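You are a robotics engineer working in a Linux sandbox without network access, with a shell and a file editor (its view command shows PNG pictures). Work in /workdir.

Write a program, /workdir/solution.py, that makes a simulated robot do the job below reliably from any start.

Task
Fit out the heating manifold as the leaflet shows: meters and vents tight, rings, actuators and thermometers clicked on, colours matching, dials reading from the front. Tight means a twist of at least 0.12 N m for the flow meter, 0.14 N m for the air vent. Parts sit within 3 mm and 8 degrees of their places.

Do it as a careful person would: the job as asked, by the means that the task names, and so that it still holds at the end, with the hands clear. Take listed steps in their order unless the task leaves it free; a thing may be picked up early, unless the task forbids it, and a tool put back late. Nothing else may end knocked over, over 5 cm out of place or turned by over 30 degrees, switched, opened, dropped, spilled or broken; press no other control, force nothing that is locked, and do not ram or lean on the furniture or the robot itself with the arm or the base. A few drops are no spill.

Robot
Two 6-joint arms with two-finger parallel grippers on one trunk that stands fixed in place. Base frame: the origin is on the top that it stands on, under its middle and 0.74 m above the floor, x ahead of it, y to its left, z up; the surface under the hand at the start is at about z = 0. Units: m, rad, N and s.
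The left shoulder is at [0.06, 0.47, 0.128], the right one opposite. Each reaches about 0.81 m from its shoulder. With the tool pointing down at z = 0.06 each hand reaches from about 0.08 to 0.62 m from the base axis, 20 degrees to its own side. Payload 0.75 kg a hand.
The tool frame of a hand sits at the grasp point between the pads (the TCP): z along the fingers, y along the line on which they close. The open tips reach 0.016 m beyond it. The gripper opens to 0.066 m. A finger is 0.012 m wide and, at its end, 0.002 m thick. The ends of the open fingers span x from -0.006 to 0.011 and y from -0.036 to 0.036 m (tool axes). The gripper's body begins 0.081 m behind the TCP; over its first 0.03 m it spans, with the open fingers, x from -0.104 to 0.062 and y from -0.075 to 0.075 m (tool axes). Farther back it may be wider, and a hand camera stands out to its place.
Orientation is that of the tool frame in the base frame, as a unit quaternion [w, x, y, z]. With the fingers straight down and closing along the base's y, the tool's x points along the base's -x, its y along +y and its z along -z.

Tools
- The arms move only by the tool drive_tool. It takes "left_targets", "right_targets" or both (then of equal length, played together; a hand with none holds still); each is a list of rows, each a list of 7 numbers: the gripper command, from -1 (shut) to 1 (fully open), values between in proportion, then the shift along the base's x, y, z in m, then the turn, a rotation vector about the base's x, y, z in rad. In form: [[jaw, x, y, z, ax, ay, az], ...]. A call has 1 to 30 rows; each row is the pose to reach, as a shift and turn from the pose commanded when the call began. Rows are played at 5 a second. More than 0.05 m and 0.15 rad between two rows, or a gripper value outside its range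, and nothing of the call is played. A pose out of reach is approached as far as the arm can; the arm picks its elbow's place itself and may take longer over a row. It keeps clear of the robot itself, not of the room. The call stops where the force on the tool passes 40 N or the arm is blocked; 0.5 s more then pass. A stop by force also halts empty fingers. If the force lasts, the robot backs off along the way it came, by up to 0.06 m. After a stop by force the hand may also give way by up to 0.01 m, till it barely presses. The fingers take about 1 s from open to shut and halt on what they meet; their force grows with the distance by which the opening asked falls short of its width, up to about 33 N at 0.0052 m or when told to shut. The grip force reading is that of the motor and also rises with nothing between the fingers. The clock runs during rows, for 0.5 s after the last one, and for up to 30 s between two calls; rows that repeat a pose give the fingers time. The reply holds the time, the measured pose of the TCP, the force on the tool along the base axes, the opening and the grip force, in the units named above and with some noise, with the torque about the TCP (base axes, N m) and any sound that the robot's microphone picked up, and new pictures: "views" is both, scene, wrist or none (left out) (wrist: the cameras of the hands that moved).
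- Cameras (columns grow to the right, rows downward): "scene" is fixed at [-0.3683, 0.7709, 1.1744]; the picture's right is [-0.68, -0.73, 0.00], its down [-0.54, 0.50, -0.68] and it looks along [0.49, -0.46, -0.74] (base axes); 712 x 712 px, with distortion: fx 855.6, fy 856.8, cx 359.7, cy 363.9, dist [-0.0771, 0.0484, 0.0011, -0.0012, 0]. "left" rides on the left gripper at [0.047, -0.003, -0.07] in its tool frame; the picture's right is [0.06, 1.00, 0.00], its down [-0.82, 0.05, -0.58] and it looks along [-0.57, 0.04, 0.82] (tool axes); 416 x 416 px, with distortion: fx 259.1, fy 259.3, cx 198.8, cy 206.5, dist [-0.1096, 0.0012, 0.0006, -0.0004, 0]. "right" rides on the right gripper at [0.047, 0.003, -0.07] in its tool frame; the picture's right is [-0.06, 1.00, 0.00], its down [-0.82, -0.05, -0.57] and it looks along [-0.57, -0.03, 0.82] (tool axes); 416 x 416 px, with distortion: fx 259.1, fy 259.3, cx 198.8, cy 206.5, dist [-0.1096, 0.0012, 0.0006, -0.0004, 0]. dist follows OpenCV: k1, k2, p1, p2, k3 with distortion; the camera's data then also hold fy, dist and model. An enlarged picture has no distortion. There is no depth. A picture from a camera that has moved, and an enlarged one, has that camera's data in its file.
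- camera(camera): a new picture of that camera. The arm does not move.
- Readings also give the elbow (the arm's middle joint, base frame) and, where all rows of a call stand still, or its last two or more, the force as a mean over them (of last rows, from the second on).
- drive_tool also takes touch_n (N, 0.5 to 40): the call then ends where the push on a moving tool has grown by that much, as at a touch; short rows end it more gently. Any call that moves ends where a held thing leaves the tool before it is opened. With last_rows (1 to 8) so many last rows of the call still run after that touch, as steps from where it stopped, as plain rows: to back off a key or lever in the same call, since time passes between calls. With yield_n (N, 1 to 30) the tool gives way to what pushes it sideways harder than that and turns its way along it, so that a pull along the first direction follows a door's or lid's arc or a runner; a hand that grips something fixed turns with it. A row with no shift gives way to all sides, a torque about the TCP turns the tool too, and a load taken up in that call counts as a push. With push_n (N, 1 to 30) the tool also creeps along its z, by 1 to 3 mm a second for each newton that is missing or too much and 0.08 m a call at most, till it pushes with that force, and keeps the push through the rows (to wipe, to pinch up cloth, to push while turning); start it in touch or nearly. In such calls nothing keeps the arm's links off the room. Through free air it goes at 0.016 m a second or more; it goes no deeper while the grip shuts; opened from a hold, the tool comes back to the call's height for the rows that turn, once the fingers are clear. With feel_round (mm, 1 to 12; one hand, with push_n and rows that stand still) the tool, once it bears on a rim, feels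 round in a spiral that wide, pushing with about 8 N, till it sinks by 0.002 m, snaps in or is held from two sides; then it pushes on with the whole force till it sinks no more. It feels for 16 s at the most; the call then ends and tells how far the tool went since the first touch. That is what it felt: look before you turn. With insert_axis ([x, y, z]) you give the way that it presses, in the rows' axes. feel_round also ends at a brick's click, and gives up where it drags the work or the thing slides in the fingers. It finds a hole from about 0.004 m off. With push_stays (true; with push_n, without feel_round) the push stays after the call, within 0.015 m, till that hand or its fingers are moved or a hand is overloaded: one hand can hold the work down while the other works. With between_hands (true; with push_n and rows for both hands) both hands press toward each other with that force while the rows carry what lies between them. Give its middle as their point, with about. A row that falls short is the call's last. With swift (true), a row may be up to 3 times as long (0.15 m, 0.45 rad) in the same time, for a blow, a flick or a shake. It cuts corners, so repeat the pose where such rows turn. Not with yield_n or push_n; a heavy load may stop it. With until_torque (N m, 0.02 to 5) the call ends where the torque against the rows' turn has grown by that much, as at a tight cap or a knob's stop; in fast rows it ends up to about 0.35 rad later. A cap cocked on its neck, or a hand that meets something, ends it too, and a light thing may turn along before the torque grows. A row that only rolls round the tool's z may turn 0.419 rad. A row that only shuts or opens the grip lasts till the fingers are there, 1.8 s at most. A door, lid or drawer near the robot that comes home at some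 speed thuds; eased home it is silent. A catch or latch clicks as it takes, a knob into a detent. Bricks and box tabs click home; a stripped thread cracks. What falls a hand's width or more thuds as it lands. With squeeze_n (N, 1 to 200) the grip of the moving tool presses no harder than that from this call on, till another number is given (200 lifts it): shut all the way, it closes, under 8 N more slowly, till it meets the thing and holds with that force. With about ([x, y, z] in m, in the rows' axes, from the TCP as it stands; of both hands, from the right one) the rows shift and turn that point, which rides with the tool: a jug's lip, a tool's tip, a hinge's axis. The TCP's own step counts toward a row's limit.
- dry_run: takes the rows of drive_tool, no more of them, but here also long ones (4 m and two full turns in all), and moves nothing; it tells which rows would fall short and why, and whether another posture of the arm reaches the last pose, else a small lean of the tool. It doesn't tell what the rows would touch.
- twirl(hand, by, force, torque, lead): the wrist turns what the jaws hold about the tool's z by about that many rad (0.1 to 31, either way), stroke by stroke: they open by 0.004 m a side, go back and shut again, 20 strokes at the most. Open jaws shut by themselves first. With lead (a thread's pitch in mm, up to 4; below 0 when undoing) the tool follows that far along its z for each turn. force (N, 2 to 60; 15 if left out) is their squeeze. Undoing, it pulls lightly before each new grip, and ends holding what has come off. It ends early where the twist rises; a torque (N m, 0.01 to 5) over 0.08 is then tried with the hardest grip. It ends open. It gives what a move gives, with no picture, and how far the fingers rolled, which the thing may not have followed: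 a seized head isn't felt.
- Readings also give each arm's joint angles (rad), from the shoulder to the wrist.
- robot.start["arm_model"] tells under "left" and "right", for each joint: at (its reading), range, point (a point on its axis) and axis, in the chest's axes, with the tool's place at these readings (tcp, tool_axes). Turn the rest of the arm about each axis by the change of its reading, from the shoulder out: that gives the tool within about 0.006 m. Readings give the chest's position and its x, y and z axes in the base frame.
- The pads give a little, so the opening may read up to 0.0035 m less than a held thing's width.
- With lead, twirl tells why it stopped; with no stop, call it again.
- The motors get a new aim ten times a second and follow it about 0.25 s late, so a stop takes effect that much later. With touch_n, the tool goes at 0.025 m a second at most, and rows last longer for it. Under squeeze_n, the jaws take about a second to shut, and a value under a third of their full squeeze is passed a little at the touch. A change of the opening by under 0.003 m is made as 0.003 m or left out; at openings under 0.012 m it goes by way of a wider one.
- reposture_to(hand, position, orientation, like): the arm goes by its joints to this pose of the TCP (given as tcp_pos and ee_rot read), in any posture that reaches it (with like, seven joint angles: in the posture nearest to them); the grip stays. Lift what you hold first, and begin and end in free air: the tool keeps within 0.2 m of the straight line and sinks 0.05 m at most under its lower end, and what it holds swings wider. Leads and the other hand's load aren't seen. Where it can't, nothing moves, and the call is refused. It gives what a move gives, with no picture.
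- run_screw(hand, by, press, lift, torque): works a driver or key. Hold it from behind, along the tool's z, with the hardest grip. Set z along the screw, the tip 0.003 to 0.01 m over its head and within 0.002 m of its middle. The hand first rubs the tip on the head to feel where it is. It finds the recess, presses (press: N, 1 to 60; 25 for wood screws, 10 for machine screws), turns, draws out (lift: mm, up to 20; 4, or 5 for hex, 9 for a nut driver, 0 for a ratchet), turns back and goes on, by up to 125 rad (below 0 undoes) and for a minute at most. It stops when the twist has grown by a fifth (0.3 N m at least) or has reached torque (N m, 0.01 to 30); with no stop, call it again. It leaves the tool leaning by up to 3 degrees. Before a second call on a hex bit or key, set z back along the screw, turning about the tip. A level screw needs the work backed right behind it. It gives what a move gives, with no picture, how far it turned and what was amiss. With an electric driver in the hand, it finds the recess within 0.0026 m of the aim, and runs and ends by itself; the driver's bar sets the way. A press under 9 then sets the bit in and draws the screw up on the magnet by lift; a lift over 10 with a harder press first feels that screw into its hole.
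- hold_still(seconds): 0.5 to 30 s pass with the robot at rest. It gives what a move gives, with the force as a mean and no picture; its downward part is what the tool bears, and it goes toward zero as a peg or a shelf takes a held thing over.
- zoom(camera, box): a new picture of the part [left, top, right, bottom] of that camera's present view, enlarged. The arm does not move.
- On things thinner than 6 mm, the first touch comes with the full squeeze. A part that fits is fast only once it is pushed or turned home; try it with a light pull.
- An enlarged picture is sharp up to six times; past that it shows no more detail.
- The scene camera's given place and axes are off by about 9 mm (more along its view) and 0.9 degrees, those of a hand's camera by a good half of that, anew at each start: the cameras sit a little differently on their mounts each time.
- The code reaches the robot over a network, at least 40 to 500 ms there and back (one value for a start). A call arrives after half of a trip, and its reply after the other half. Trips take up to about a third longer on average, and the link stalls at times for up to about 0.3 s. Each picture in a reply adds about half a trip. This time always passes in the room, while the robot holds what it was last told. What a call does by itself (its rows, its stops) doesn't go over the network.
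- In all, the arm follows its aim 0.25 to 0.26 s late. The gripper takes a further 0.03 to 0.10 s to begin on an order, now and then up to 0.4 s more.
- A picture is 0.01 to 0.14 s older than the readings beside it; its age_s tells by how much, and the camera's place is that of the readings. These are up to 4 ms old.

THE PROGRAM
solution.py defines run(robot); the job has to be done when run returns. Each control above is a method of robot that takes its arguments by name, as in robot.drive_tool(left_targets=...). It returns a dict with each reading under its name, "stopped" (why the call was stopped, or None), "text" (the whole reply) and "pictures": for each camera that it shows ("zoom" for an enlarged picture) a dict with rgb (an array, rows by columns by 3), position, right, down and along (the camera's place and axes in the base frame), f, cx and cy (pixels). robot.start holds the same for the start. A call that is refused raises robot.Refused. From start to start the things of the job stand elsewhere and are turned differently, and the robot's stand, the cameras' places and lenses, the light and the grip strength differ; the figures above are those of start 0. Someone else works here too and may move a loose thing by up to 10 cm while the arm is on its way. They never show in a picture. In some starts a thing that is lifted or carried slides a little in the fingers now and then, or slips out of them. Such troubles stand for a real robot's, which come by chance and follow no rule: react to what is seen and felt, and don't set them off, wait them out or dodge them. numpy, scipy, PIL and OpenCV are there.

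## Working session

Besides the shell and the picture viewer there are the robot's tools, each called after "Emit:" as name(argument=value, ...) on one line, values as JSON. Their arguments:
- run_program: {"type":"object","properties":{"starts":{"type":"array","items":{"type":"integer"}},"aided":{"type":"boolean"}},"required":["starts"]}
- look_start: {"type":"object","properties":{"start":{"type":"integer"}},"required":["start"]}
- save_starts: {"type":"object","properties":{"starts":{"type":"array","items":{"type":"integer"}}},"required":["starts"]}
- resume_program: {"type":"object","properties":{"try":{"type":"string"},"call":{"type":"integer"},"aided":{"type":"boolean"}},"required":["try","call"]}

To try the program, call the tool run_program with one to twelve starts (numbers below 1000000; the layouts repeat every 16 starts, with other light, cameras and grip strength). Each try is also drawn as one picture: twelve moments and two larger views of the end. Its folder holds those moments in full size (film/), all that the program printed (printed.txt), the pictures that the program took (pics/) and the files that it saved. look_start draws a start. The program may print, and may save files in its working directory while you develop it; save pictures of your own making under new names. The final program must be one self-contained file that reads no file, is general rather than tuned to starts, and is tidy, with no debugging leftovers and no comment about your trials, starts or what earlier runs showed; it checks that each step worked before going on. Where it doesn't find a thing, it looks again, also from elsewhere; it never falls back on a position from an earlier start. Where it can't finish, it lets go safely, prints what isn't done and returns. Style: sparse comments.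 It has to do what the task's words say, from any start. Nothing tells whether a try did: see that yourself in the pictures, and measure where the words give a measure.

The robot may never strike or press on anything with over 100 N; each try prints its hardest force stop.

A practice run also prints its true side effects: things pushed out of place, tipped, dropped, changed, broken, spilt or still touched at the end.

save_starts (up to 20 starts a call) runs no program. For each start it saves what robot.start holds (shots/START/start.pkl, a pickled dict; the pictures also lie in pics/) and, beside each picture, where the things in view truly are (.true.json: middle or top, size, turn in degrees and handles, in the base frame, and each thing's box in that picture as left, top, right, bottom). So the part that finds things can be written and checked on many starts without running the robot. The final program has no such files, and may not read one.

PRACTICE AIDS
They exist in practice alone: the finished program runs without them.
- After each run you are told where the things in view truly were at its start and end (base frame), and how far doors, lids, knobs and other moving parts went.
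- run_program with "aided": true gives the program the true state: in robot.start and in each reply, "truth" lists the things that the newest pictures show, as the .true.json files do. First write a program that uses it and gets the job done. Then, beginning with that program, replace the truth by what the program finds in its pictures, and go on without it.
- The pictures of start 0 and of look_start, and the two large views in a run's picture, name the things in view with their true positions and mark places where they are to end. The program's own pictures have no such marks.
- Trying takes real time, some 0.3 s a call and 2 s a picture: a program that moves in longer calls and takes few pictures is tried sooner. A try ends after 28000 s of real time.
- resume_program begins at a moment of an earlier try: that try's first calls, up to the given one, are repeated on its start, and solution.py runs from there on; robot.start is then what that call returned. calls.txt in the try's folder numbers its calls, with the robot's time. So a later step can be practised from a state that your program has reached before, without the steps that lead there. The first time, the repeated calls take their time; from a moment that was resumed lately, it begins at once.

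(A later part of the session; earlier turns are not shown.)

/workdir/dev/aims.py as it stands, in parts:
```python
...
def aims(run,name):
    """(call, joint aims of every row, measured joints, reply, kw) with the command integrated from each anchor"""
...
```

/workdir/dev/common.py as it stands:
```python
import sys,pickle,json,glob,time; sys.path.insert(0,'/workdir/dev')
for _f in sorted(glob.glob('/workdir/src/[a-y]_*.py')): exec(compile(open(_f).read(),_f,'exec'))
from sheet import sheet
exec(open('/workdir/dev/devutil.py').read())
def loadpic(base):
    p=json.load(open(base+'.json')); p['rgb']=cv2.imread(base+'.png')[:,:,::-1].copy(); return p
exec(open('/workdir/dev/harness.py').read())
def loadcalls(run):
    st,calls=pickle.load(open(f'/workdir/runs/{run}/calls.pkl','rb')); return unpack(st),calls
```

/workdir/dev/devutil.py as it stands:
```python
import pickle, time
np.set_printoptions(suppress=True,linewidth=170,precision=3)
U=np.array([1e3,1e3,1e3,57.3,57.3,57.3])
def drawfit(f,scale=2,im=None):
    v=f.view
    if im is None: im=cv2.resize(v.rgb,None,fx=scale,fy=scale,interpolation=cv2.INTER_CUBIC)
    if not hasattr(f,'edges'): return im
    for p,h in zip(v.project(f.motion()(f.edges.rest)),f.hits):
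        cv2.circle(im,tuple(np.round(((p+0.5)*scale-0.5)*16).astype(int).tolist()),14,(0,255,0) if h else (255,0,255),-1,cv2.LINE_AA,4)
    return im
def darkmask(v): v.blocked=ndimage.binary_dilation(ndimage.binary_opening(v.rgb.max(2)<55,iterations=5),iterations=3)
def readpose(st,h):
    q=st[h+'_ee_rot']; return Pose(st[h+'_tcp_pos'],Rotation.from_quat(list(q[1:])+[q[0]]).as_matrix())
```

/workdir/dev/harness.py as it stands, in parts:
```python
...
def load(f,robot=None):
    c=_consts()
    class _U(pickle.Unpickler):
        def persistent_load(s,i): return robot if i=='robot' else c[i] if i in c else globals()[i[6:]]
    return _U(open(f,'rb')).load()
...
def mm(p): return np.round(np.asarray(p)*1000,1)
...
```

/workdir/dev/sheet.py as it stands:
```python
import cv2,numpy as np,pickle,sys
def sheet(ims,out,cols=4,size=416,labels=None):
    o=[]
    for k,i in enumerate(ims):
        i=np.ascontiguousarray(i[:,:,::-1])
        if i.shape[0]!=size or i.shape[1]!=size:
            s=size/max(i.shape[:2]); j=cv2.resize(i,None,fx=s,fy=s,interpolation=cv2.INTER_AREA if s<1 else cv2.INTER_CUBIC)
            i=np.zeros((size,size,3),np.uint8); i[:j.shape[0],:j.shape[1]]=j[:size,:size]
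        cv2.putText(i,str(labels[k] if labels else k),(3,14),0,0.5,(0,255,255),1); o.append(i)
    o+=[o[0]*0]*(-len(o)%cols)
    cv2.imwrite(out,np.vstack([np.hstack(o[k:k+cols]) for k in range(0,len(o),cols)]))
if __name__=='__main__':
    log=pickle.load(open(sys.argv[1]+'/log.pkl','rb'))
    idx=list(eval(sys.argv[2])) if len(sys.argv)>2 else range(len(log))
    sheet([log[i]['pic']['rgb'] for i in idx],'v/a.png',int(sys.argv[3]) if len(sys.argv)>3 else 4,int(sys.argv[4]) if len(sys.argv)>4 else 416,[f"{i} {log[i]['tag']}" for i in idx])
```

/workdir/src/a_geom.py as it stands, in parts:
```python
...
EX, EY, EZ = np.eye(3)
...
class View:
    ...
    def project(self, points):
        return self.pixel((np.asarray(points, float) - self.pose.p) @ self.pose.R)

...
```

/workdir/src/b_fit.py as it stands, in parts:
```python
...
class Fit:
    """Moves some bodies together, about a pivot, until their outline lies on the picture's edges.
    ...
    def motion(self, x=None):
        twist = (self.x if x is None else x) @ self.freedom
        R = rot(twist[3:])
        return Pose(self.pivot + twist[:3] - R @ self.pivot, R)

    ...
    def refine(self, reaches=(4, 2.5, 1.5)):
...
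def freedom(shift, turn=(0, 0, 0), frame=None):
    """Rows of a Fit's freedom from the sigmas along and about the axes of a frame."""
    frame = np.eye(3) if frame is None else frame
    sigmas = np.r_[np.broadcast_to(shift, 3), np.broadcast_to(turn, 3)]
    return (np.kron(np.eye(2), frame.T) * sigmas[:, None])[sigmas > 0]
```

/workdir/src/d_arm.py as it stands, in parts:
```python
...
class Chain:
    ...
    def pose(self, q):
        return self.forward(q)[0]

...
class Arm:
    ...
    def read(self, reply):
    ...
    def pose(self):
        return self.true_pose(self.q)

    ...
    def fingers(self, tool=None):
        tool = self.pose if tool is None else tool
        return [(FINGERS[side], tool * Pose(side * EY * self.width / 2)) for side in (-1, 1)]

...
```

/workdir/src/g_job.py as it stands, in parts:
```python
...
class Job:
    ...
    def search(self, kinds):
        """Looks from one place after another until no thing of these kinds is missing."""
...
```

```bash
cd /workdir; cat src/b_fit.py; cat dev/show.py; grep -h "hold\|origin z" runs/021_start11/log.txt | cut -c1-150 | head -60
```

```text
# ---------------------------------------------------------------- fitting solids to pictures

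# Each stuff's colour in shade and in light, and the scatter of its log red/green and green/blue.
COLOURS = {
    "wood": ((66, 42, 26), (150, 112, 84), 0.045, 0.06),
    "tray": ((57, 35, 14), (179, 137, 88), 0.04, 0.07),
    "plate": ((90, 84, 75), (215, 207, 198), 0.035, 0.05),
    "steel": ((75, 65, 54), (205, 199, 194), 0.04, 0.06),
    "brass": ((67, 41, 11), (222, 193, 118), 0.05, 0.14),
    "bronze": ((66, 29, 3), (135, 86, 32), 0.09, 0.17),
    "black": ((8, 5, 2), (54, 48, 41), 0.09, 0.12),
    "grey": ((42, 36, 31), (145, 136, 128), 0.04, 0.05),
    "white": ((88, 74, 60), (220, 212, 205), 0.04, 0.05),
    "dial": ((167, 157, 149), (245, 236, 234), 0.05, 0.05),
    "glass": ((56, 43, 38), (148, 118, 104), 0.15, 0.07),
    "red": ((62, 8, 4), (190, 65, 57), 0.22, 0.12),
    "wine": ((22, 0, 0), (75, 11, 9), 0.23, 0.06),
    "blue": ((21, 29, 49), (92, 125, 174), 0.17, 0.12),
    "yellow": ((110, 87, 22), (235, 210, 85), 0.05, 0.15),
    "green": ((28, 62, 26), (94, 140, 93), 0.13, 0.08),
    "orange": ((130, 62, 24), (220, 142, 85), 0.08, 0.13),
    "purple": ((58, 35, 72), (134, 100, 156), 0.07, 0.12),
}
STUFF = list(COLOURS)


def features(rgb):
    log = np.log(np.asarray(rgb, np.float32) + 10)
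    return np.stack([log.mean(-1), log[..., 0] - log[..., 1], log[..., 1] - log[..., 2]], -1)


SHADE, LIGHT = (features([row[k] for row in COLOURS.values()]) for k in (0, 1))
MEAN, TREND = (LIGHT + SHADE) / 2, (LIGHT - SHADE) / 3
SCATTER = np.array([(0, *row[2:]) for row in COLOURS.values()], np.float32)
SPREAD = np.hypot(TREND, SCATTER)
UNKNOWN = 2.0


def balanced(image):
    """The features of a picture without its colour cast, going by the table's wood."""
    image, wood = cv2.GaussianBlur(image, (0, 0), 0.7), np.array([108, 76, 53], np.float32)
    some, gain = image[::4, ::4].reshape(-1, 3), 1
    for window in ((1.0, 0.16, 0.22), (0.7, 0.08, 0.12)):
        near = some[np.all(np.abs(features(some * gain) - features(wood)) < window, -1)]
        if len(near) > 200:
            shift = np.median(np.log(wood / near), 0)
            gain = np.exp(shift - 0.4 * shift.mean())
    return features(image * gain)


class Patch:
    """The colours at some pixels, set against what the known bodies would show there."""

    def __init__(self, view, bodies, uv, area=1.0):
        u, v = np.clip(np.round(uv).astype(int), 0, view.size - 1).T
        self.eye, self.rays, self.seen, self.area = view.pose.p, view.rays(uv), view.free(uv, 0), area
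        self.depth, self.stuff, self.owner = cast(bodies, self.eye, self.rays)
        off = view.tones[v, u][:, None] - MEAN
        light = off[..., 0] / TREND[:, 0]
        oddness = light ** 2 + sum(((off[..., k] - light * TREND[:, k]) / SCATTER[:, k]) ** 2 for k in (1, 2))
        self.misfit = np.minimum(oddness / 2 + np.log(TREND[:, 0] * SCATTER[:, 1:].prod(1)), UNKNOWN)

    def gain(self, body):
        """How much better a body explains the colours: in all, for each pixel, and the share of it in sight."""
        depth, stuff, owner = cast([body], self.eye, self.rays)
        shown = np.flatnonzero((owner == 0) & (depth < self.depth) & self.seen)
        total = np.clip(self.misfit[shown, self.stuff[shown]] - self.misfit[shown, stuff[shown]], -3, 3).sum()
        return total * self.area, total / max(len(shown), 1), len(shown) / max(np.sum(owner == 0), 1)


def patch_around(view, bodies, point, radius, steps=40):
    reach = np.linspace(-1, 1, steps) * 1.25 * radius * view.f[0] / max((point - view.pose.p) @ view.pose.axis, 0.03)
    grid = np.stack(np.meshgrid(reach, reach), -1).reshape(-1, 2)
    return Patch(view, bodies, view.project(point) + grid, (reach[1] - reach[0]) ** 2)


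class Outline:
    """The points where the chosen bodies show a clean edge between two stuffs."""

    def __init__(self, view, bodies, chosen, step=3.0, gap=2.0, margin=3):
        eye = view.pose.p
        points, tangents, source = [], [], []
        for k in chosen:
            solids, pose = bodies[k]
            local = pose.inv()(eye)
            for solid in solids:
                spacing = step * norm(local - solid.middle) / view.f[0]
                for p, t in solid.curves(local, spacing):
                    points.append(pose(p))
                    tangents.append(t @ pose.R.T)
                    source.append(np.full(len(p), k))
        points, tangents, source = map(np.concatenate, (points, tangents, source))
        uv = view.project(points)
        along = view.project(points + 1e-5 * tangents) - uv
        length = np.linalg.norm(along, axis=1)
        normal = np.c_[along[:, 1], -along[:, 0]] / np.maximum(length, 1e-12)[:, None]
        ahead = (points - eye) @ view.pose.axis > 0.5 * np.linalg.norm(points - eye, axis=1)
        keep = np.flatnonzero(ahead & (length > 1e-9) & (view.free(uv, margin) if margin > 0
                                                         else view.inside(uv, margin)))

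        def both_sides(width):
            probes = np.r_[uv[keep] - width * normal[keep], uv[keep] + width * normal[keep]]
            return [a.reshape(2, -1) for a in cast(bodies, eye, view.rays(probes))]

        depth, stuff, _ = both_sides(0.08)
        miss = np.abs(depth.min(0) - np.linalg.norm(points[keep] - eye, axis=1))
        good = (stuff[0] != stuff[1]) & (miss < 0.002 + 0.01 * depth.min(0))
        keep, stuff = keep[good], stuff[:, good]
        change = MEAN[stuff[1]] - MEAN[stuff[0]]
        weight = change / (SPREAD[stuff[0]] ** 2 + SPREAD[stuff[1]] ** 2)
        contrast = np.sum(weight * change, 1)
        good = (both_sides(gap)[1] == stuff).all(0) & (contrast > 3)
        keep = keep[good]
        self.points, self.normal, self.source = points[keep], normal[keep], source[keep]
        self.stuff = stuff[:, good]
        self.weight = weight[good] / contrast[good, None]

    def __len__(self):
        return len(self.points)

    def measure(self, view, uv, reach):
        """How far along its normal each edge lies in the picture, and how strong it is (1: as expected)."""
        s = np.arange(-int(2 * reach) - 5, int(2 * reach) + 6) / 2
        rgb = view.sample(uv[:, None] + s[None, :, None] * self.normal[:, None])
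        level = ndimage.gaussian_filter1d(np.einsum("nsk,nk->ns", features(rgb), self.weight), 1.0, axis=1)
        rise = level[:, 8:-2] - level[:, 2:-8]
        best = (np.minimum(rise, 0.9) + 0.1 * rise - 0.2 * (s[5:-5] / reach) ** 2).argmax(1)
        row = np.arange(len(best))
        window = rgb[row[:, None], best[:, None] + np.arange(11)]
        before = window[:, :2].mean(1)
        change = window[:, -2:].mean(1) - before
        share = np.einsum("nsk,nk->ns", window - before[:, None], change)
        share = np.clip(share / np.maximum((change ** 2).sum(1), 1)[:, None], 0, 1)
        return s[best + 5] + (0.5 - share[:, 1:-1].mean(1)) * 4.5, rise[row, best]


class Fit:
    """Moves some bodies together, about a pivot, until their outline lies on the picture's edges.

    freedom has one row (shift, turn) for each way in which they may move, one sigma long.
    """

    def __init__(self, view, bodies, chosen, pivot, freedom, step=3.0):
        self.view, self.bodies, self.chosen, self.step = view, bodies, list(chosen), step
        self.pivot, self.freedom = np.array(pivot, float), np.array(freedom, float)
        self.x = np.zeros(len(self.freedom))
        self.covariance = np.eye(len(self.x))
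        self.count, self.share = 0, 0.0

    def motion(self, x=None):
        twist = (self.x if x is None else x) @ self.freedom
        R = rot(twist[3:])
        return Pose(self.pivot + twist[:3] - R @ self.pivot, R)

    def outline(self, step, **options):
        move = self.motion()
        bodies = [(solids, move * pose if k in self.chosen else pose)
                  for k, (solids, pose) in enumerate(self.bodies)]
        edges = Outline(self.view, bodies, self.chosen, step, **options)
        edges.rest = move.inv()(edges.points)
        return edges

    def flow(self, edges):
        uv = self.view.project(self.motion()(edges.rest))
        return uv, np.stack([(self.view.project(self.motion(self.x + 1e-4 * e)(edges.rest)) - uv) / 1e-4
                             for e in np.eye(len(self.x))], -1)

    def search(self, widths=(7, 4), tries=2500):
        """Random search through the freedom, for a start that is many pixels off."""
        rng = np.random.default_rng(0)
        edges = self.outline(self.step * 1.5, margin=-15)
        if len(edges) < 8:
            return self
        some = rng.permutation(len(edges))[:260]
        uv, flow = (a[some] for a in self.flow(edges))
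        normal, weight = edges.normal[some], edges.weight[some].astype(np.float32)
        metric = np.einsum("nik,nil->kl", flow, flow) / len(uv)
        trials = rng.normal(size=(tries, len(self.x))) * 1.3 - self.x
        trials[0] = 0
        size = self.view.size
        for width in widths:
            blurred = features(cv2.GaussianBlur(self.view.image, (0, 0), width / 2.5))
            jitter = np.linalg.cholesky(np.linalg.inv(metric * len(self.x) / width ** 2 + 4 * np.eye(len(self.x))))
            for _ in range(2):
                at = uv + np.einsum("nik,tk->tni", flow, trials)
                rise, seen = 0, True
                for side in (-1, 1):
                    ij = np.round(at + side * 0.55 * width * normal).astype(np.int32)
                    u, v = np.clip(ij[..., 0], 0, size[0] - 1), np.clip(ij[..., 1], 0, size[1] - 1)
                    seen = seen & (u == ij[..., 0]) & (v == ij[..., 1]) & ~self.view.blocked[v, u]
                    rise = rise + side * np.einsum("tnk,nk->tn", blurred[v, u], weight)
                score = np.where(seen, np.clip(rise, -0.6, 0.6), 0.08).mean(1)
                score -= 0.004 * np.sum((trials + self.x) ** 2, 1)
                top = trials[np.argsort(-score)[:20]]
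                children = np.repeat(top, max(tries // 80, 4), 0)
                trials = np.r_[top, children + rng.normal(size=children.shape) @ jitter.T * 0.8]
        self.x = self.x + top[0]
        return self

    def refine(self, reaches=(4, 2.5, 1.5)):
        edges = None
        for reach in reaches:
            if edges is None or drift > 0.7:
                edges, drift = self.outline(self.step), 0.0
            self.count, self.share = 0, 0.0
            if len(edges) < 8:
                return self
            uv, flow = self.flow(edges)
            offset, strength = edges.measure(self.view, uv, reach)
            slope = np.einsum("nik,ni->nk", flow, edges.normal)
            trust = np.clip((strength - 0.15) / 0.25, 0, 1)
            change = np.zeros(len(self.x))
            for k in range(8):
                scale = max(reach * 0.7 ** k, 0.3 * reach, 0.55)
                weight = trust / (1 + ((offset - slope @ change) / scale) ** 2) ** 2 / 0.8 ** 2
                normal = slope.T @ (slope * weight[:, None]) + np.eye(len(self.x))
                change = np.linalg.solve(normal, slope.T @ (weight * offset) - self.x)
            self.x = self.x + change
            drift += np.abs(slope @ change).mean()
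            self.edges, self.covariance = edges, np.linalg.inv(normal)
            self.hits = (strength > 0.22) & (np.abs(offset - slope @ change) < 0.9)
            self.count, self.share = int(self.hits.sum()), float(self.hits.mean())
        return self


def freedom(shift, turn=(0, 0, 0), frame=None):
    """Rows of a Fit's freedom from the sigmas along and about the axes of a frame."""
    frame = np.eye(3) if frame is None else frame
    sigmas = np.r_[np.broadcast_to(shift, 3), np.broadcast_to(turn, 3)]
    return (np.kron(np.eye(2), frame.T) * sigmas[:, None])[sigmas > 0]
"""show.py RUN call[,call...] [cols size]: views with the believed things drawn in"""
exec(open('/workdir/dev/common.py').read())
def overlay(w,v,hand,scale=1.5):
    im=cv2.resize(v.rgb,None,fx=scale,fy=scale,interpolation=cv2.INTER_CUBIC)
    B=w.bodies()+hand; n=len(w.furniture())
    if len(w.things):
        o=Outline(v,B,range(n,n+len(w.things)),3)
        for p in v.project(o.points): cv2.circle(im,tuple(np.round(((p+0.5)*scale-0.5)*16).astype(int).tolist()),10,(0,255,0),-1,cv2.LINE_AA,4)
    return im
if __name__=='__main__':
    d=glob.glob(f'/workdir/runs/{sys.argv[1]}*')[0]; ims=[]; ns=sys.argv[2].split(',')
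    for n in ns:
        w,v,hand=load(f'{d}/v/{n}.pkl')[:3]
        if isinstance(hand,Arm): hand=hand.fingers()
        if n.isdigit(): w.survey(v,hand)
        ims.append(overlay(w,v,hand))
    sheet(ims,'/workdir/v/a.png',int(sys.argv[3]) if len(sys.argv)>3 else 3,int(sys.argv[4]) if len(sys.argv)>4 else 520,ns)
[75 135s]    hold ['189/0.76', '208/0.86'] change [-0.   0.   0.2 -0.  -0.  -0. ] slant -11.8 w 23.5
[84 146s]    bear 3 miss [ 0.   0.4 -0.4] F [-0.8  0.7  6.7] origin z 65.6
[85 148s]    bear 0 miss [-0.1  0.  -0. ] F [  8.  -13.7   4.8] origin z 65.6
[231 366s]    hold ['148/0.74', '150/0.76'] change [-0.5  0.  -0.  -0.   0.  -0. ] slant -11.4 w 23.5
[240 376s]    bear 3 miss [ 0.5  0.6 -0.8] F [ 1.9 -3.6  6.4] origin z 65.2
[241 378s]    bear 0 miss [-0.3  0.3  0.3] F [-9.3 11.7 -2.3] origin z 65.5
[382 590s]    hold ['154/0.65', '191/0.79'] change [ 0.2  0.  -0.2  0.  -0.  -0. ] slant 11.2 w 23.5
[391 601s]    bear 3 miss [0.2 1.3 0.4] F [-4.2  6.6  3.5] origin z 66.4
[392 602s]    bear 0 miss [ 0. -0.  0.] F [  6.7 -10.7   3.5] origin z 66.4
[458 698s]    hold ['174/0.70', '195/0.79'] change [-0.2 -0.2 -0.  -0.   0.   0. ] slant 0.2 w 23.5
[467 709s]    bear 3 miss [0.8 0.4 2.4] F [-0.5  2.3  7.8] origin z 68.3
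[469 727s]    bear 0 miss [-0.1 -0.1 -0. ] F [ 0.6  5.8 -4.1] origin z 64.9
[529 792s]    hold ['232/0.64', '242/0.68'] change [ 0.2 -0.2  0.5  0.   0.   0. ] slant -0.1 w 26.6
[532 797s]    bear 2 miss [-0.1  0.2  0.6] F [-0.2  0.2  6. ] origin z 0.6
[533 798s]    bear 0 miss [-0.4  0.  -0. ] F [-0.5  1.5 -2.3] origin z 0.5
[550 828s]    hold ['186/0.53', '228/0.64'] change [ 0.7 -0.   0.1 -0.   0.  -0. ] slant -0.3 w 26.6
[558 837s]    bear 3 miss [-0.4 -0.7  1.4] F [1.  0.4 7.6] origin z 65.4
[559 838s]    bear 0 miss [-0.1  0.1  0. ] F [ 2.9  4.7 -1.2] origin z 65.4
[666 994s]    hold ['222/0.63', '238/0.67'] change [-0.1 -0.1 -0.   0.   0.   0. ] slant 0.0 w 26.6
[671 1000s]    bear 2 miss [0.6 0.1 0. ] F [0.2 2.1 3.4] origin z 0.0
[672 1002s]    bear 0 miss [-0.1 -0.1  0.1] F [ 1.1 -2.7 -1.1] origin z 0.1
[691 1032s]    hold ['200/0.57', '201/0.58'] change [-0.5  0.3  0.3 -0.  -0.  -0. ] slant -0.1 w 26.6
[696 1038s]    bear 3 miss [-0.5  0.2  0.8] F [-1.2  0.3  6.4] origin z 64.8
[697 1039s]    bear 0 miss [0. 0. 0.] F [-1.7 -1.9 -4.2] origin z 64.8
[798 1174s] cpu {'way': 11, 'refine': 10, 'find_furniture': 8, 'route': 10, 'sight': 7, 'guesses': 31, 'survey': 44, 'lookout': 2, 'attempt': 67, 'sea
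```

```bash
cd /workdir; export OMP_NUM_THREADS=1 OPENBLAS_NUM_THREADS=1; cat > dev/h1.py <<'EOF'
exec(open('/workdir/dev/common.py').read())
ims=[]; names=[]
for spec in sys.argv[1:]:
    run,n=spec.split(':')
    w,view,arm=load(f'/workdir/runs/{run}/v/{n}h.pkl')
    thing,tool=arm.held,arm.pose
    thing.pose=tool*arm.hold
    bodies,pivot=[thing.body]+w.bodies([thing])+arm.fingers(),tool(EZ*0.01)
    snug=Fit(view,bodies,[0],pivot,freedom([0.0015,0.0015,0.0002],0,thing.pose.R),2.5).refine()
    slid=Fit(view,bodies,[0],pivot,freedom([0.004,0.001,0.004],[0.02,0.12,0],tool.R),2.5); slid.search((7,4),800).refine()
    for nm,f in (('snug',snug),('slid',slid)):
        s=3
        im=cv2.resize(view.rgb,None,fx=s,fy=s,interpolation=cv2.INTER_CUBIC)
        uv=view.project(f.motion()(f.edges.rest))
        for p,h in zip(uv,f.hits): cv2.circle(im,tuple(np.round(((p+0.5)*s-0.5)*16).astype(int).tolist()),20,(0,255,0) if h else (255,0,0),-1,cv2.LINE_AA,4)
        c=(uv.mean(0)*s).astype(int); x0=np.clip(c[0]-350,0,416*s-700); y0=np.clip(c[1]-350,0,416*s-700)
        ims.append(im[y0:y0+700,x0:x0+700]); names.append(f'{n} {nm} {f.count}/{f.share:.2f}')
sheet(ims,'/workdir/v/a.png',2,700,names)
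EOF
python dev/h1.py 021_start0:210 021_start11:458
```

```text
(no output)
```

View /workdir/v/a.png

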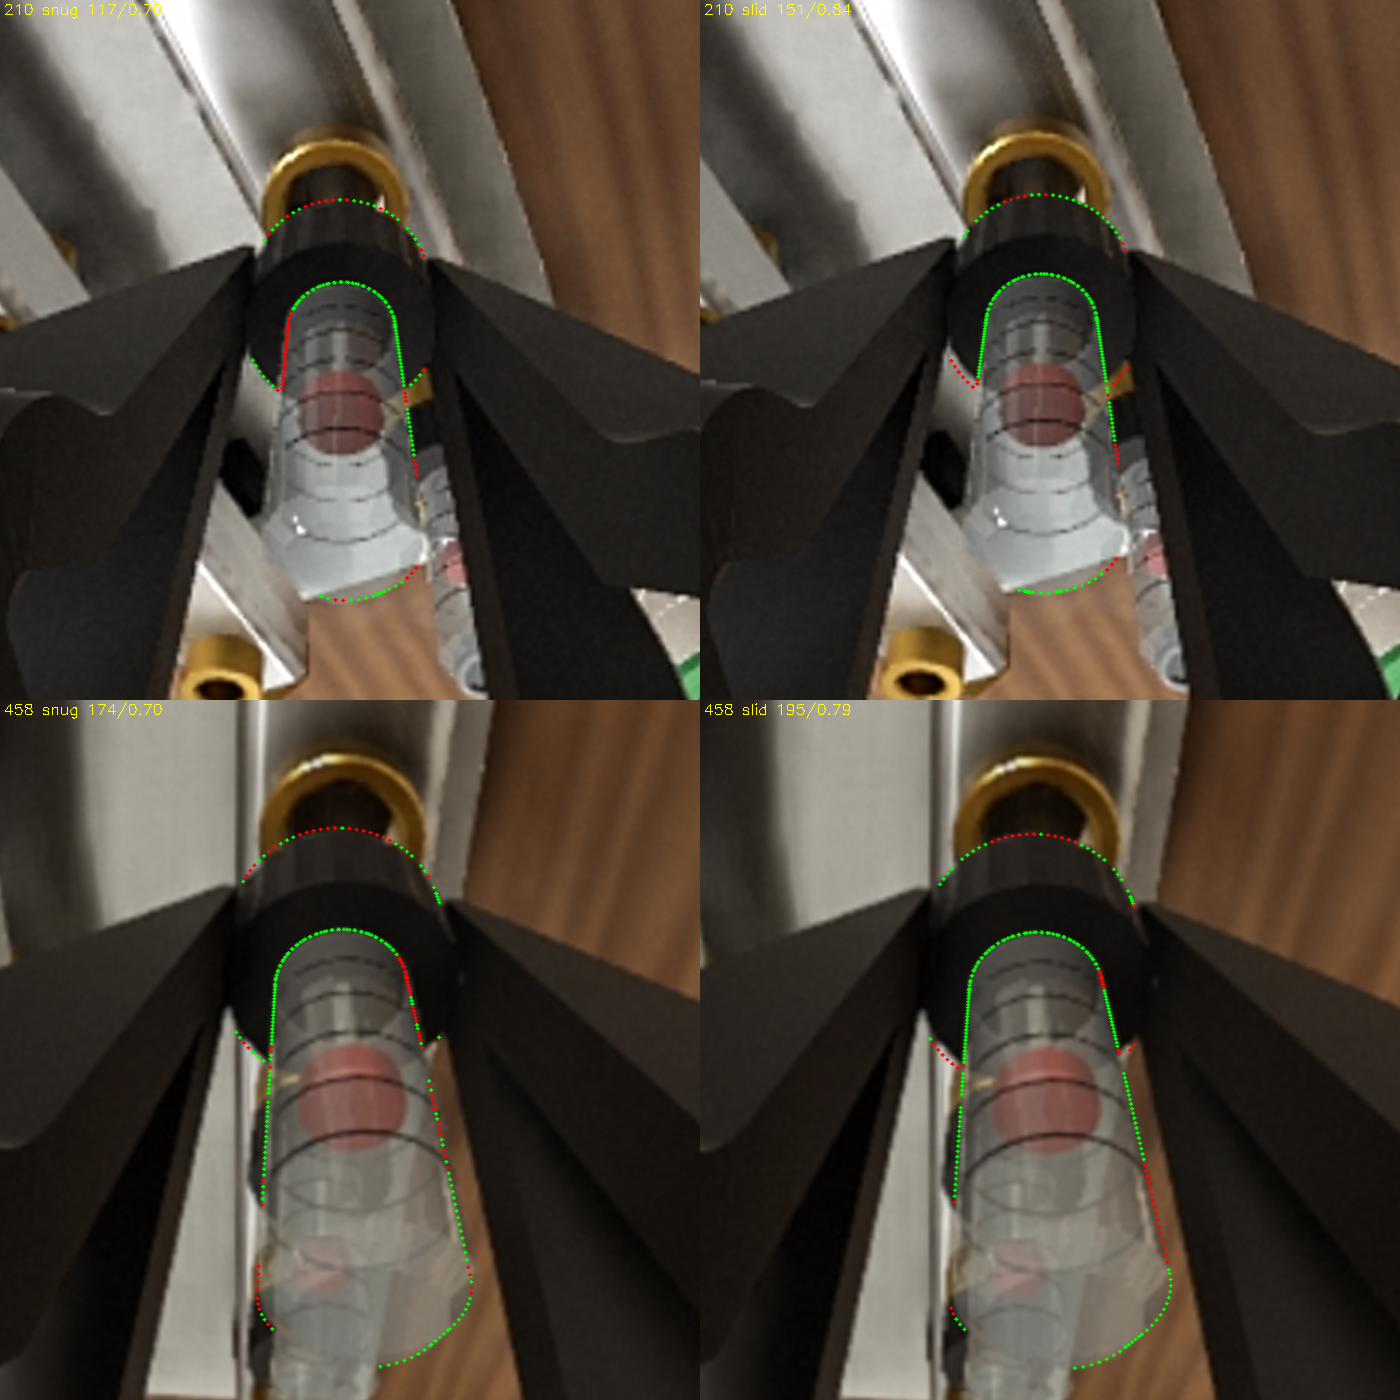

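```bash
cd /workdir; cat dev/aims.py; grep -h "settle" runs/021_start11/log.txt | awk '{printf "%s %s/%s(%s)  ", $1,$4,$6,$8} END{print ""}'; echo; grep -h "settle" runs/021_start0/log.txt | awk '{printf "%s %s/%s(%s)  ", $1,$4,$6,$8} END{print ""}'
```

```text
exec(open('/workdir/dev/common.py').read())
def aims(run,name):
    """(call, joint aims of every row, measured joints, reply, kw) with the command integrated from each anchor"""
    st,calls=loadcalls(run); ch=Chain(st['arm_model'][name],st['chest position']); cmd=None; out=[]
    for n,f,kw,r in calls:
        if isinstance(r,tuple): continue
        if f=='reposture_to' and kw['hand']==name:
            w,x,y,z=kw['orientation']; cmd=Pose(kw['position'],Rotation.from_quat([x,y,z,w]).as_matrix())
        if f=='drive_tool' and name+'_targets' in kw and cmd is not None:
            if r['stopped'] or 'feel_round' in kw: cmd=None; continue
            P=[cmd.moved(np.array(row[1:4]),row[4:]) for row in kw[name+'_targets']]; cmd=P[-1]
            out.append((n,np.array([ch.inverse(p)[0] for p in P]),ch.inverse(readpose(r,name))[0],r,kw))
    return ch,out
[69 0.4/2.0(0)  [71 0.6/0.9(1)  [82 1.3/0.5(6)  [97 0.5/0.9(2)  [118 0.8/0.9(1)  [139 0.8/0.9(1)  [150 0.8/0.9(1)  [163 0.6/0.9(3)  [176 0.8/0.9(0)  [193 2.0/0.9(4)  [209 0.6/0.9(3)  [223 0.5/2.0(1)  [225 0.5/0.9(1)  [238 2.0/0.5(6)  [254 0.3/0.9(2)  [278 1.9/0.9(4)  [302 0.9/0.9(4)  [313 0.6/0.9(1)  [324 0.8/0.9(2)  [338 0.5/0.9(1)  [348 0.6/0.9(0)  [362 0.5/0.9(1)  [374 0.9/2.0(0)  [377 0.7/0.9(2)  [389 0.7/0.5(6)  [405 2.3/0.9(4)  [415 0.7/0.9(0)  [429 0.9/0.9(4)  [439 0.2/0.9(0)  [452 0.2/2.0(0)  [453 0.8/0.9(0)  [465 1.2/0.5(6)  [523 1.9/2.0(0)  [524 0.7/0.9(0)  [530 0.5/1.5(0)  [542 1.0/2.0(0)  [546 0.9/0.9(3)  [556 0.3/0.5(5)  [567 0.7/0.9(0)  [579 0.6/0.9(2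)  [590 0.4/0.9(1)  [600 0.9/0.9(0)  [623 0.7/0.9(3)  [633 0.6/0.9(0)  [648 0.3/0.9(2)  [660 1.1/2.0(0)  [662 0.4/0.9(1)  [669 0.8/1.5(2)  [681 1.9/2.0(0)  [686 1.5/0.9(4)  [694 0.3/0.5(2)  [708 1.1/0.9(4)  [719 0.7/0.9(1)  [730 0.6/0.9(1)  [743 0.7/0.9(3)  [757 0.5/0.9(4)  [768 0.8/0.9(1)  [779 0.7/0.9(1)  [793 1.9/0.9(4)  [798 {'way':/'refine':('find_furniture':)  

[73 0.5/2.0(0)  [74 0.5/0.9(0)  [81 0.4/0.5(1)  [95 0.5/0.9(1)  [117 0.6/0.9(2)  [127 0.9/0.9(0)  [141 0.3/0.9(4)  [152 0.8/0.9(1)  [166 0.6/0.9(4)  [178 0.8/0.9(2)  [191 0.8/0.9(1)  [204 0.6/2.0(0)  [205 0.3/0.9(0)  [213 0.2/0.5(2)  [227 0.8/0.9(1)  [237 0.4/0.9(0)  [248 0.3/0.9(1)  [258 0.7/0.9(0)  [269 0.7/0.9(1)  [287 0.4/0.9(1)  [303 0.6/0.9(0)  [315 0.7/2.0(0)  [317 0.5/0.9(1)  [328 0.4/0.5(4)  [393 1.4/2.0(0)  [394 0.4/0.9(0)  [400 0.4/0.5(0)  [414 0.5/0.9(2)  [424 0.7/0.9(0)  [435 0.5/0.9(1)  [445 0.7/0.9(0)  [463 0.6/0.9(0)  [476 0.7/0.9(3)  [488 0.4/0.9(2)  [500 0.2/0.9(2)  [511 0.7/0.9(2)  [523 0.6/0.9(2)  [534 0.4/0.9(1)  [547 0.3/0.9(3)  [559 0.4/0.9(2)  [571 0.6/0.9(2)  [582 0.8/0.9(1)  [593 0.8/0.9(1)  [607 0.5/0.9(4)  [621 0.7/0.9(4)  [635 0.2/0.9(4)  [646 0.5/0.9(2)  [661 0.7/0.9(1)  [675 0.8/0.9(3)  [687 1.2/2.0(0)  [688 0.4/0.9(0)  [701 1.2/0.5(6)  [714 0.6/0.9(0)  [736 0.7/0.9(2)  [756 0.5/0.9(0)  [768 0.7/0.9(2)  [779 0.8/0.9(1)  [793 0.7/0.9(1)  [807 0.6/0.9(1)  [822 0.7/0.9(2)  [834 1.0/2.0(0)  [835 0.4/0.9(0)  [846 0.5/0.5(5)  [859 0.3/0.9(0)  [870 0.3/0.9(1)  [881 0.6/0.9(1)  [891 0.8/0.9(0)  [902 0.8/0.9(1)  [922 0.4/0.9(0)  [932 {'way':/'refine':('find_furniture':)  
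```

```bash
cd /workdir; export OMP_NUM_THREADS=1 OPENBLAS_NUM_THREADS=1; cat > dev/a2.py <<'EOF'
exec(open('/workdir/dev/aims.py').read())
run,name,a,b=sys.argv[1],sys.argv[2],int(sys.argv[3]),int(sys.argv[4])
ch,out=aims(run,name)
np.set_printoptions(linewidth=200,suppress=True,precision=1,sign=' ')
pa=pq=None
for n,A,q,r,kw in out:
    if a<=n<=b:
        qq=np.array(r[name+'_joint angles'])[[0,1,3,4,5,6]]
        if pa is not None:
            print(n,len(A),'daim',(A[-1]-pa)[:5]*1000,'dq',(q-pq)[:5]*1000,'aim-q',(A[-1]-q)[:5]*1000,'dP',mm(ch.pose(q).p-ch.pose(pq).p),'cmd-P',mm(ch.pose(A[-1]).p-ch.pose(q).p))
    pa,pq=A[-1],q
EOF
python dev/a2.py 021_start11 left 74 84; echo;  python dev/a2.py 021_start11 left 230 240; echo; python dev/a2.py 021_start11 left 381 392;  echo; python dev/a2.py 021_start11 left 457 467
```

```text
74 19 daim [  458.5   959.9 -1718.7   231.9   640. ] dq [  450.1   932.4 -1678.7   239.    618.6] aim-q [  1.3   8.7 -60.3  -0.5  26.7] dP [   7.3 -374.7   46.1] cmd-P [ 0.8 -2.8 13.8]
76 3 daim [ -9.9 -49.9 101.   -8.1 -65.9] dq [ -5.6  -3.   52.9  -3.4 -43.3] aim-q [ -3.  -38.1 -12.2  -5.3   4.1] dP [  3.9   1.5 -14.2] cmd-P [  3.3   0.1  27.2]
77 2 daim [ 12.4 -11.1  13.3  -3.2  -8.7] dq [  3.8 -12.3  17.3  -2.7  -8.6] aim-q [  5.7 -37.  -16.1  -5.8   4. ] dP [-1.9 -0.2  2. ] cmd-P [-1.  -2.9 27.9]
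78 2 daim [ -0.   25.4 -15.6   0.   -0.8] dq [ 1.9 -2.   3.5 -2.6 -9.6] aim-q [  3.8  -9.5 -35.3  -3.2  12.8] dP [ 0.1 -1.5  0.4] cmd-P [ 0.  -3.5 17.2]
79 2 daim [-10.1   3.3  -7.7   5.1  11.6] dq [-1.5 -0.3 -6.8  0.6 11.5] aim-q [ -4.8  -6.  -36.2   1.3  12.9] dP [ 0.1  1.4  2. ] cmd-P [ 3.9 -1.3 15.4]
80 2 daim [ 0.   3.1  0.3  1.5 -4.4] dq [-0.3  1.3 -2.5 -0.1  1.4] aim-q [ -4.6  -4.2 -33.4   2.9   7.2] dP [ 0.2 -0.   0. ] cmd-P [ 3.8 -2.1 13.6]
81 2 daim [ 0.   1.2 17.2  1.6 -4.3] dq [ 0.7  5.   0.4 -1.8 -4.3] aim-q [ -5.2  -7.9 -16.6   6.4   7.3] dP [ 0.3 -0.6 -3. ] cmd-P [ 2.3 -0.2 10.2]
82 2 daim [ -0.6 -27.2  -0.5   3.5   1.1] dq [-0.1  2.3 -6.5  3.8 11.1] aim-q [ -5.7 -37.4 -10.7   6.   -2.7] dP [-1.2  0.7  0.4] cmd-P [ 3.3 -1.1 26.6]
83 3 daim [ -0.5 -13.2  45.2  -1.  -39.4] dq [ -1.9 -10.8  32.5   5.9 -33.4] aim-q [ -4.3 -39.8   2.1  -0.9  -8.7] dP [ 0.8 -1.4 -3. ] cmd-P [ 3.5 -0.4 24. ]
84 5 daim [ 5.4 30.6  7.6 -3.6  0.3] dq [-0.1  6.9 -4.7 -2.8  8.7] aim-q [  1.2 -16.1  14.4  -1.7 -17. ] dP [ 0.   1.3 -3. ] cmd-P [ 0.4 -1.4  5.6]

232 3 daim [-13.   -4.   61.7   8.7 -51.4] dq [ -7.    3.6  57.2   8.3 -50.1] aim-q [ -3.7 -32.3  -7.2   3.3   0.2] dP [  1.8   1.4 -18.8] cmd-P [ 2.3 -0.7 20.5]
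233 2 daim [ 12.2  -5.  -15.2  -5.3   0.2] dq [ 1.4 -4.9 -0.8  0.3 -4.6] aim-q [  7.1 -32.5 -21.6  -2.2   5.1] dP [ 0.  -1.4  3. ] cmd-P [-1.2 -4.4 24.8]
234 2 daim [ 2.4  0.1 -0.8 -2.5  7.7] dq [  4.6   0.9 -12.9  -5.3  16.5] aim-q [  5.  -33.3  -9.5   0.5  -3.8] dP [-1.9 -0.   3.1] cmd-P [-0.9 -3.7 21.7]
235 2 daim [-10.5  -1.1  25.1   5.8 -12.7] dq [-0.4  0.8  3.3 -1.4 -6.7] aim-q [ -5.2 -35.2  12.2   7.7  -9.8] dP [ 0.8 -0.3 -1.5] cmd-P [  1.4   0.5  16.5]
236 2 daim [-1.8 -1.9  8.5  4.1 -4. ] dq [-4.5 -1.  13.1  8.2 -3.3] aim-q [ -2.5 -36.1   7.6   3.6 -10.6] dP [-0.2  1.8 -3. ] cmd-P [ 1.4 -0.7 18.2]
237 2 daim [ 11.1  -1.2 -17.3  -7.1  -0.1] dq [ 6.8 -2.5 -3.5 -5.9 -4.3] aim-q [  1.8 -34.8  -6.1   2.5  -6.4] dP [-1.4 -2.6  2.2] cmd-P [ 0.4 -3.  21.7]
238 2 daim [-12.5  25.8  -1.2   4.8   5.6] dq [-5.1  5.8 -1.5 -1.8  3.7] aim-q [ -5.6 -14.8  -5.8   9.1  -4.5] dP [ 2.4  2.2 -2.9] cmd-P [ 2.6 -1.2 10.6]
239 3 daim [  5.1 -28.7  35.9   3.8 -23.6] dq [ -1.   -1.9  20.5   6.2 -18.6] aim-q [  0.4 -41.6   9.5   6.7  -9.5] dP [-0.6 -0.3 -4.8] cmd-P [-0.7 -1.6 20.8]
240 4 daim [  1.7  26.3   4.4 -10.1   0.3] dq [ -0.8  -7.5  14.5   1.6 -12.8] aim-q [ 2.9 -7.8 -0.6 -5.1  3.5] dP [ 0.1  0.1 -0.1] cmd-P [-0.8  0.   4.3]

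383 3 daim [ -9.8  -1.   59.3  -3.  -52.8] dq [ -4.   -3.3  59.4  -4.4 -50.9] aim-q [ -4.6 -38.6  18.8   0.6 -13.7] dP [  2.1   2.4 -15.7] cmd-P [  1.8   1.4  14.6]
384 2 daim [11.6 -1.1  5.6 -0.  -5.7] dq [ -0.3  -1.8  17.6   2.6 -16. ] aim-q [  7.4 -37.8   6.9  -2.1  -3.4] dP [-0.4 -0.  -4.3] cmd-P [-2.7 -2.1 17.8]
385 2 daim [  3.5  23.8 -24.   -3.6  11.9] dq [  6.7   4.8 -19.6  -3.2  15.9] aim-q [  4.1 -18.8   2.5  -2.5  -7.5] dP [-2.1 -2.1  3.3] cmd-P [-0.6 -2.1  9. ]
386 2 daim [-11.6 -27.   19.6  -0.   -7.2] dq [-1.1 -2.8  4.2 -4.1 -0.4] aim-q [ -6.4 -43.1  17.9   1.6 -14.2] dP [ 0.8  1.3  0.4] cmd-P [  2.6   1.6  17.2]
387 2 daim [-2.1 -1.2  3.5  7.9 -5.2] dq [ -4.5  -0.5  11.4   9.  -15.2] aim-q [ -4.  -43.8  10.    0.5  -4.2] dP [ 0.9 -0.3 -3.4] cmd-P [  1.5   1.4  20. ]
388 2 daim [ 10.8  -0.7 -20.6  -7.1  12. ] dq [ 3.8 -3.5 -7.9 -7.8 11.3] aim-q [  3.  -41.   -2.7   1.1  -3.5] dP [-0.7  0.2  4.4] cmd-P [-0.5 -2.5 22. ]
389 2 daim [-9.9 25.7  0.7  6.6 -0.4] dq [-2.8  2.8 -4.   6.1  1.9] aim-q [ -4.1 -18.    2.1   1.7  -5.8] dP [ 0.4 -0.1 -0.4] cmd-P [ 2.1  0.1  8.6]
390 4 daim [  7.1  -1.9  38.   -5.  -26.5] dq [  0.6  -3.6  31.8  -4.2 -25.7] aim-q [  2.5 -16.4   8.3   0.8  -6.6] dP [-0.1  1.2 -7.4] cmd-P [-1.1 -0.9  6.1]
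391 2 daim [-0.9  8.  -5.6  4.5 -0.8] dq [-0.1 -0.5  0.6 -0.  -0.1] aim-q [ 1.7 -7.9  2.1  5.3 -7.2] dP [ 0.   0.1  0.1] cmd-P [-0.9 -2.1  3.2]
392 3 daim [ -1.6 -21.3   5.3  -5.2   0.9] dq [ 0.2 -2.2  3.9 -0.4 -3.6] aim-q [  0.  -27.    3.5   0.5  -2.7] dP [ 0. -0.  0.] cmd-P [ 0.2 -0.5 13. ]

459 3 daim [-12.   12.8  29.4   2.7 -42.5] dq [ -5.1  12.6  32.4   2.2 -47. ] aim-q [-4.9 -4.7 -8.4  1.9  4.1] dP [  2.    0.8 -15.5] cmd-P [ 2.5  0.   4.7]
460 2 daim [ 10.7   1.6 -19.4  -4.6   9.2] dq [ 1.1  5.2 -9.3 -3.5 10.4] aim-q [  4.8  -8.4 -18.5   0.8   2.9] dP [ 0.3 -0.1  0.2] cmd-P [ 1.  -5.   9.4]
461 2 daim [  1.3 -24.8  15.7  -0.   -5.2] dq [ 2.1 -0.2 -0.1 -0.2 -1.8] aim-q [  3.9 -33.   -2.7   1.   -0.5] dP [-0.5 -0.9  0.1] cmd-P [-0.7 -2.4 16.5]
462 2 daim [-9.3 -3.5  3.   0.   0. ] dq [-2.  -5.3  3.5 -0.1  1.8] aim-q [ -3.3 -31.2  -3.2   1.   -2.3] dP [-0.   1.5  1.5] cmd-P [ 2.3 -0.6 15.8]
463 2 daim [ 9.6 22.7  0.3  0.  -3.5] dq [ 1.4  0.2  4.5  0.1 -4.7] aim-q [ 4.8 -8.7 -7.4  1.  -1. ] dP [-0.7 -0.2 -1.4] cmd-P [-0.4 -3.4  6.3]
464 2 daim [ -0.    1.7 -18.2  -0.    0.1] dq [ 1.   1.3 -5.5  1.6  0.1] aim-q [  3.8  -8.3 -20.   -0.7  -1.1] dP [ 0.3 -1.6  1. ] cmd-P [ 2.3 -5.5  9.8]
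465 2 daim [-9.6  0.  -0.  -0.   0. ] dq [ 0.   0.4 -1.7 -2.2 -0.7] aim-q [ -5.8  -8.7 -18.3   1.5  -0.4] dP [ 0.7 -0.2  0.3] cmd-P [ 5.2 -2.4  9.5]
466 4 daim [ -1.3   5.3  28.8   3.  -16.8] dq [ -4.9   1.7  12.5   6.2 -14.5] aim-q [-2.2 -5.1 -2.  -1.7 -2.7] dP [ 0.6  1.1 -4.4] cmd-P [ 1.9 -0.1  3. ]
467 2 daim [ 7.3  5.3  3.9 -3.   0.3] dq [-0.2 -0.8  2.3  0.  -1.5] aim-q [ 5.3  0.9 -0.4 -4.7 -0.8] dP [-0.1  0.3 -0.3] cmd-P [-1.1 -1.2 -0.4]
```

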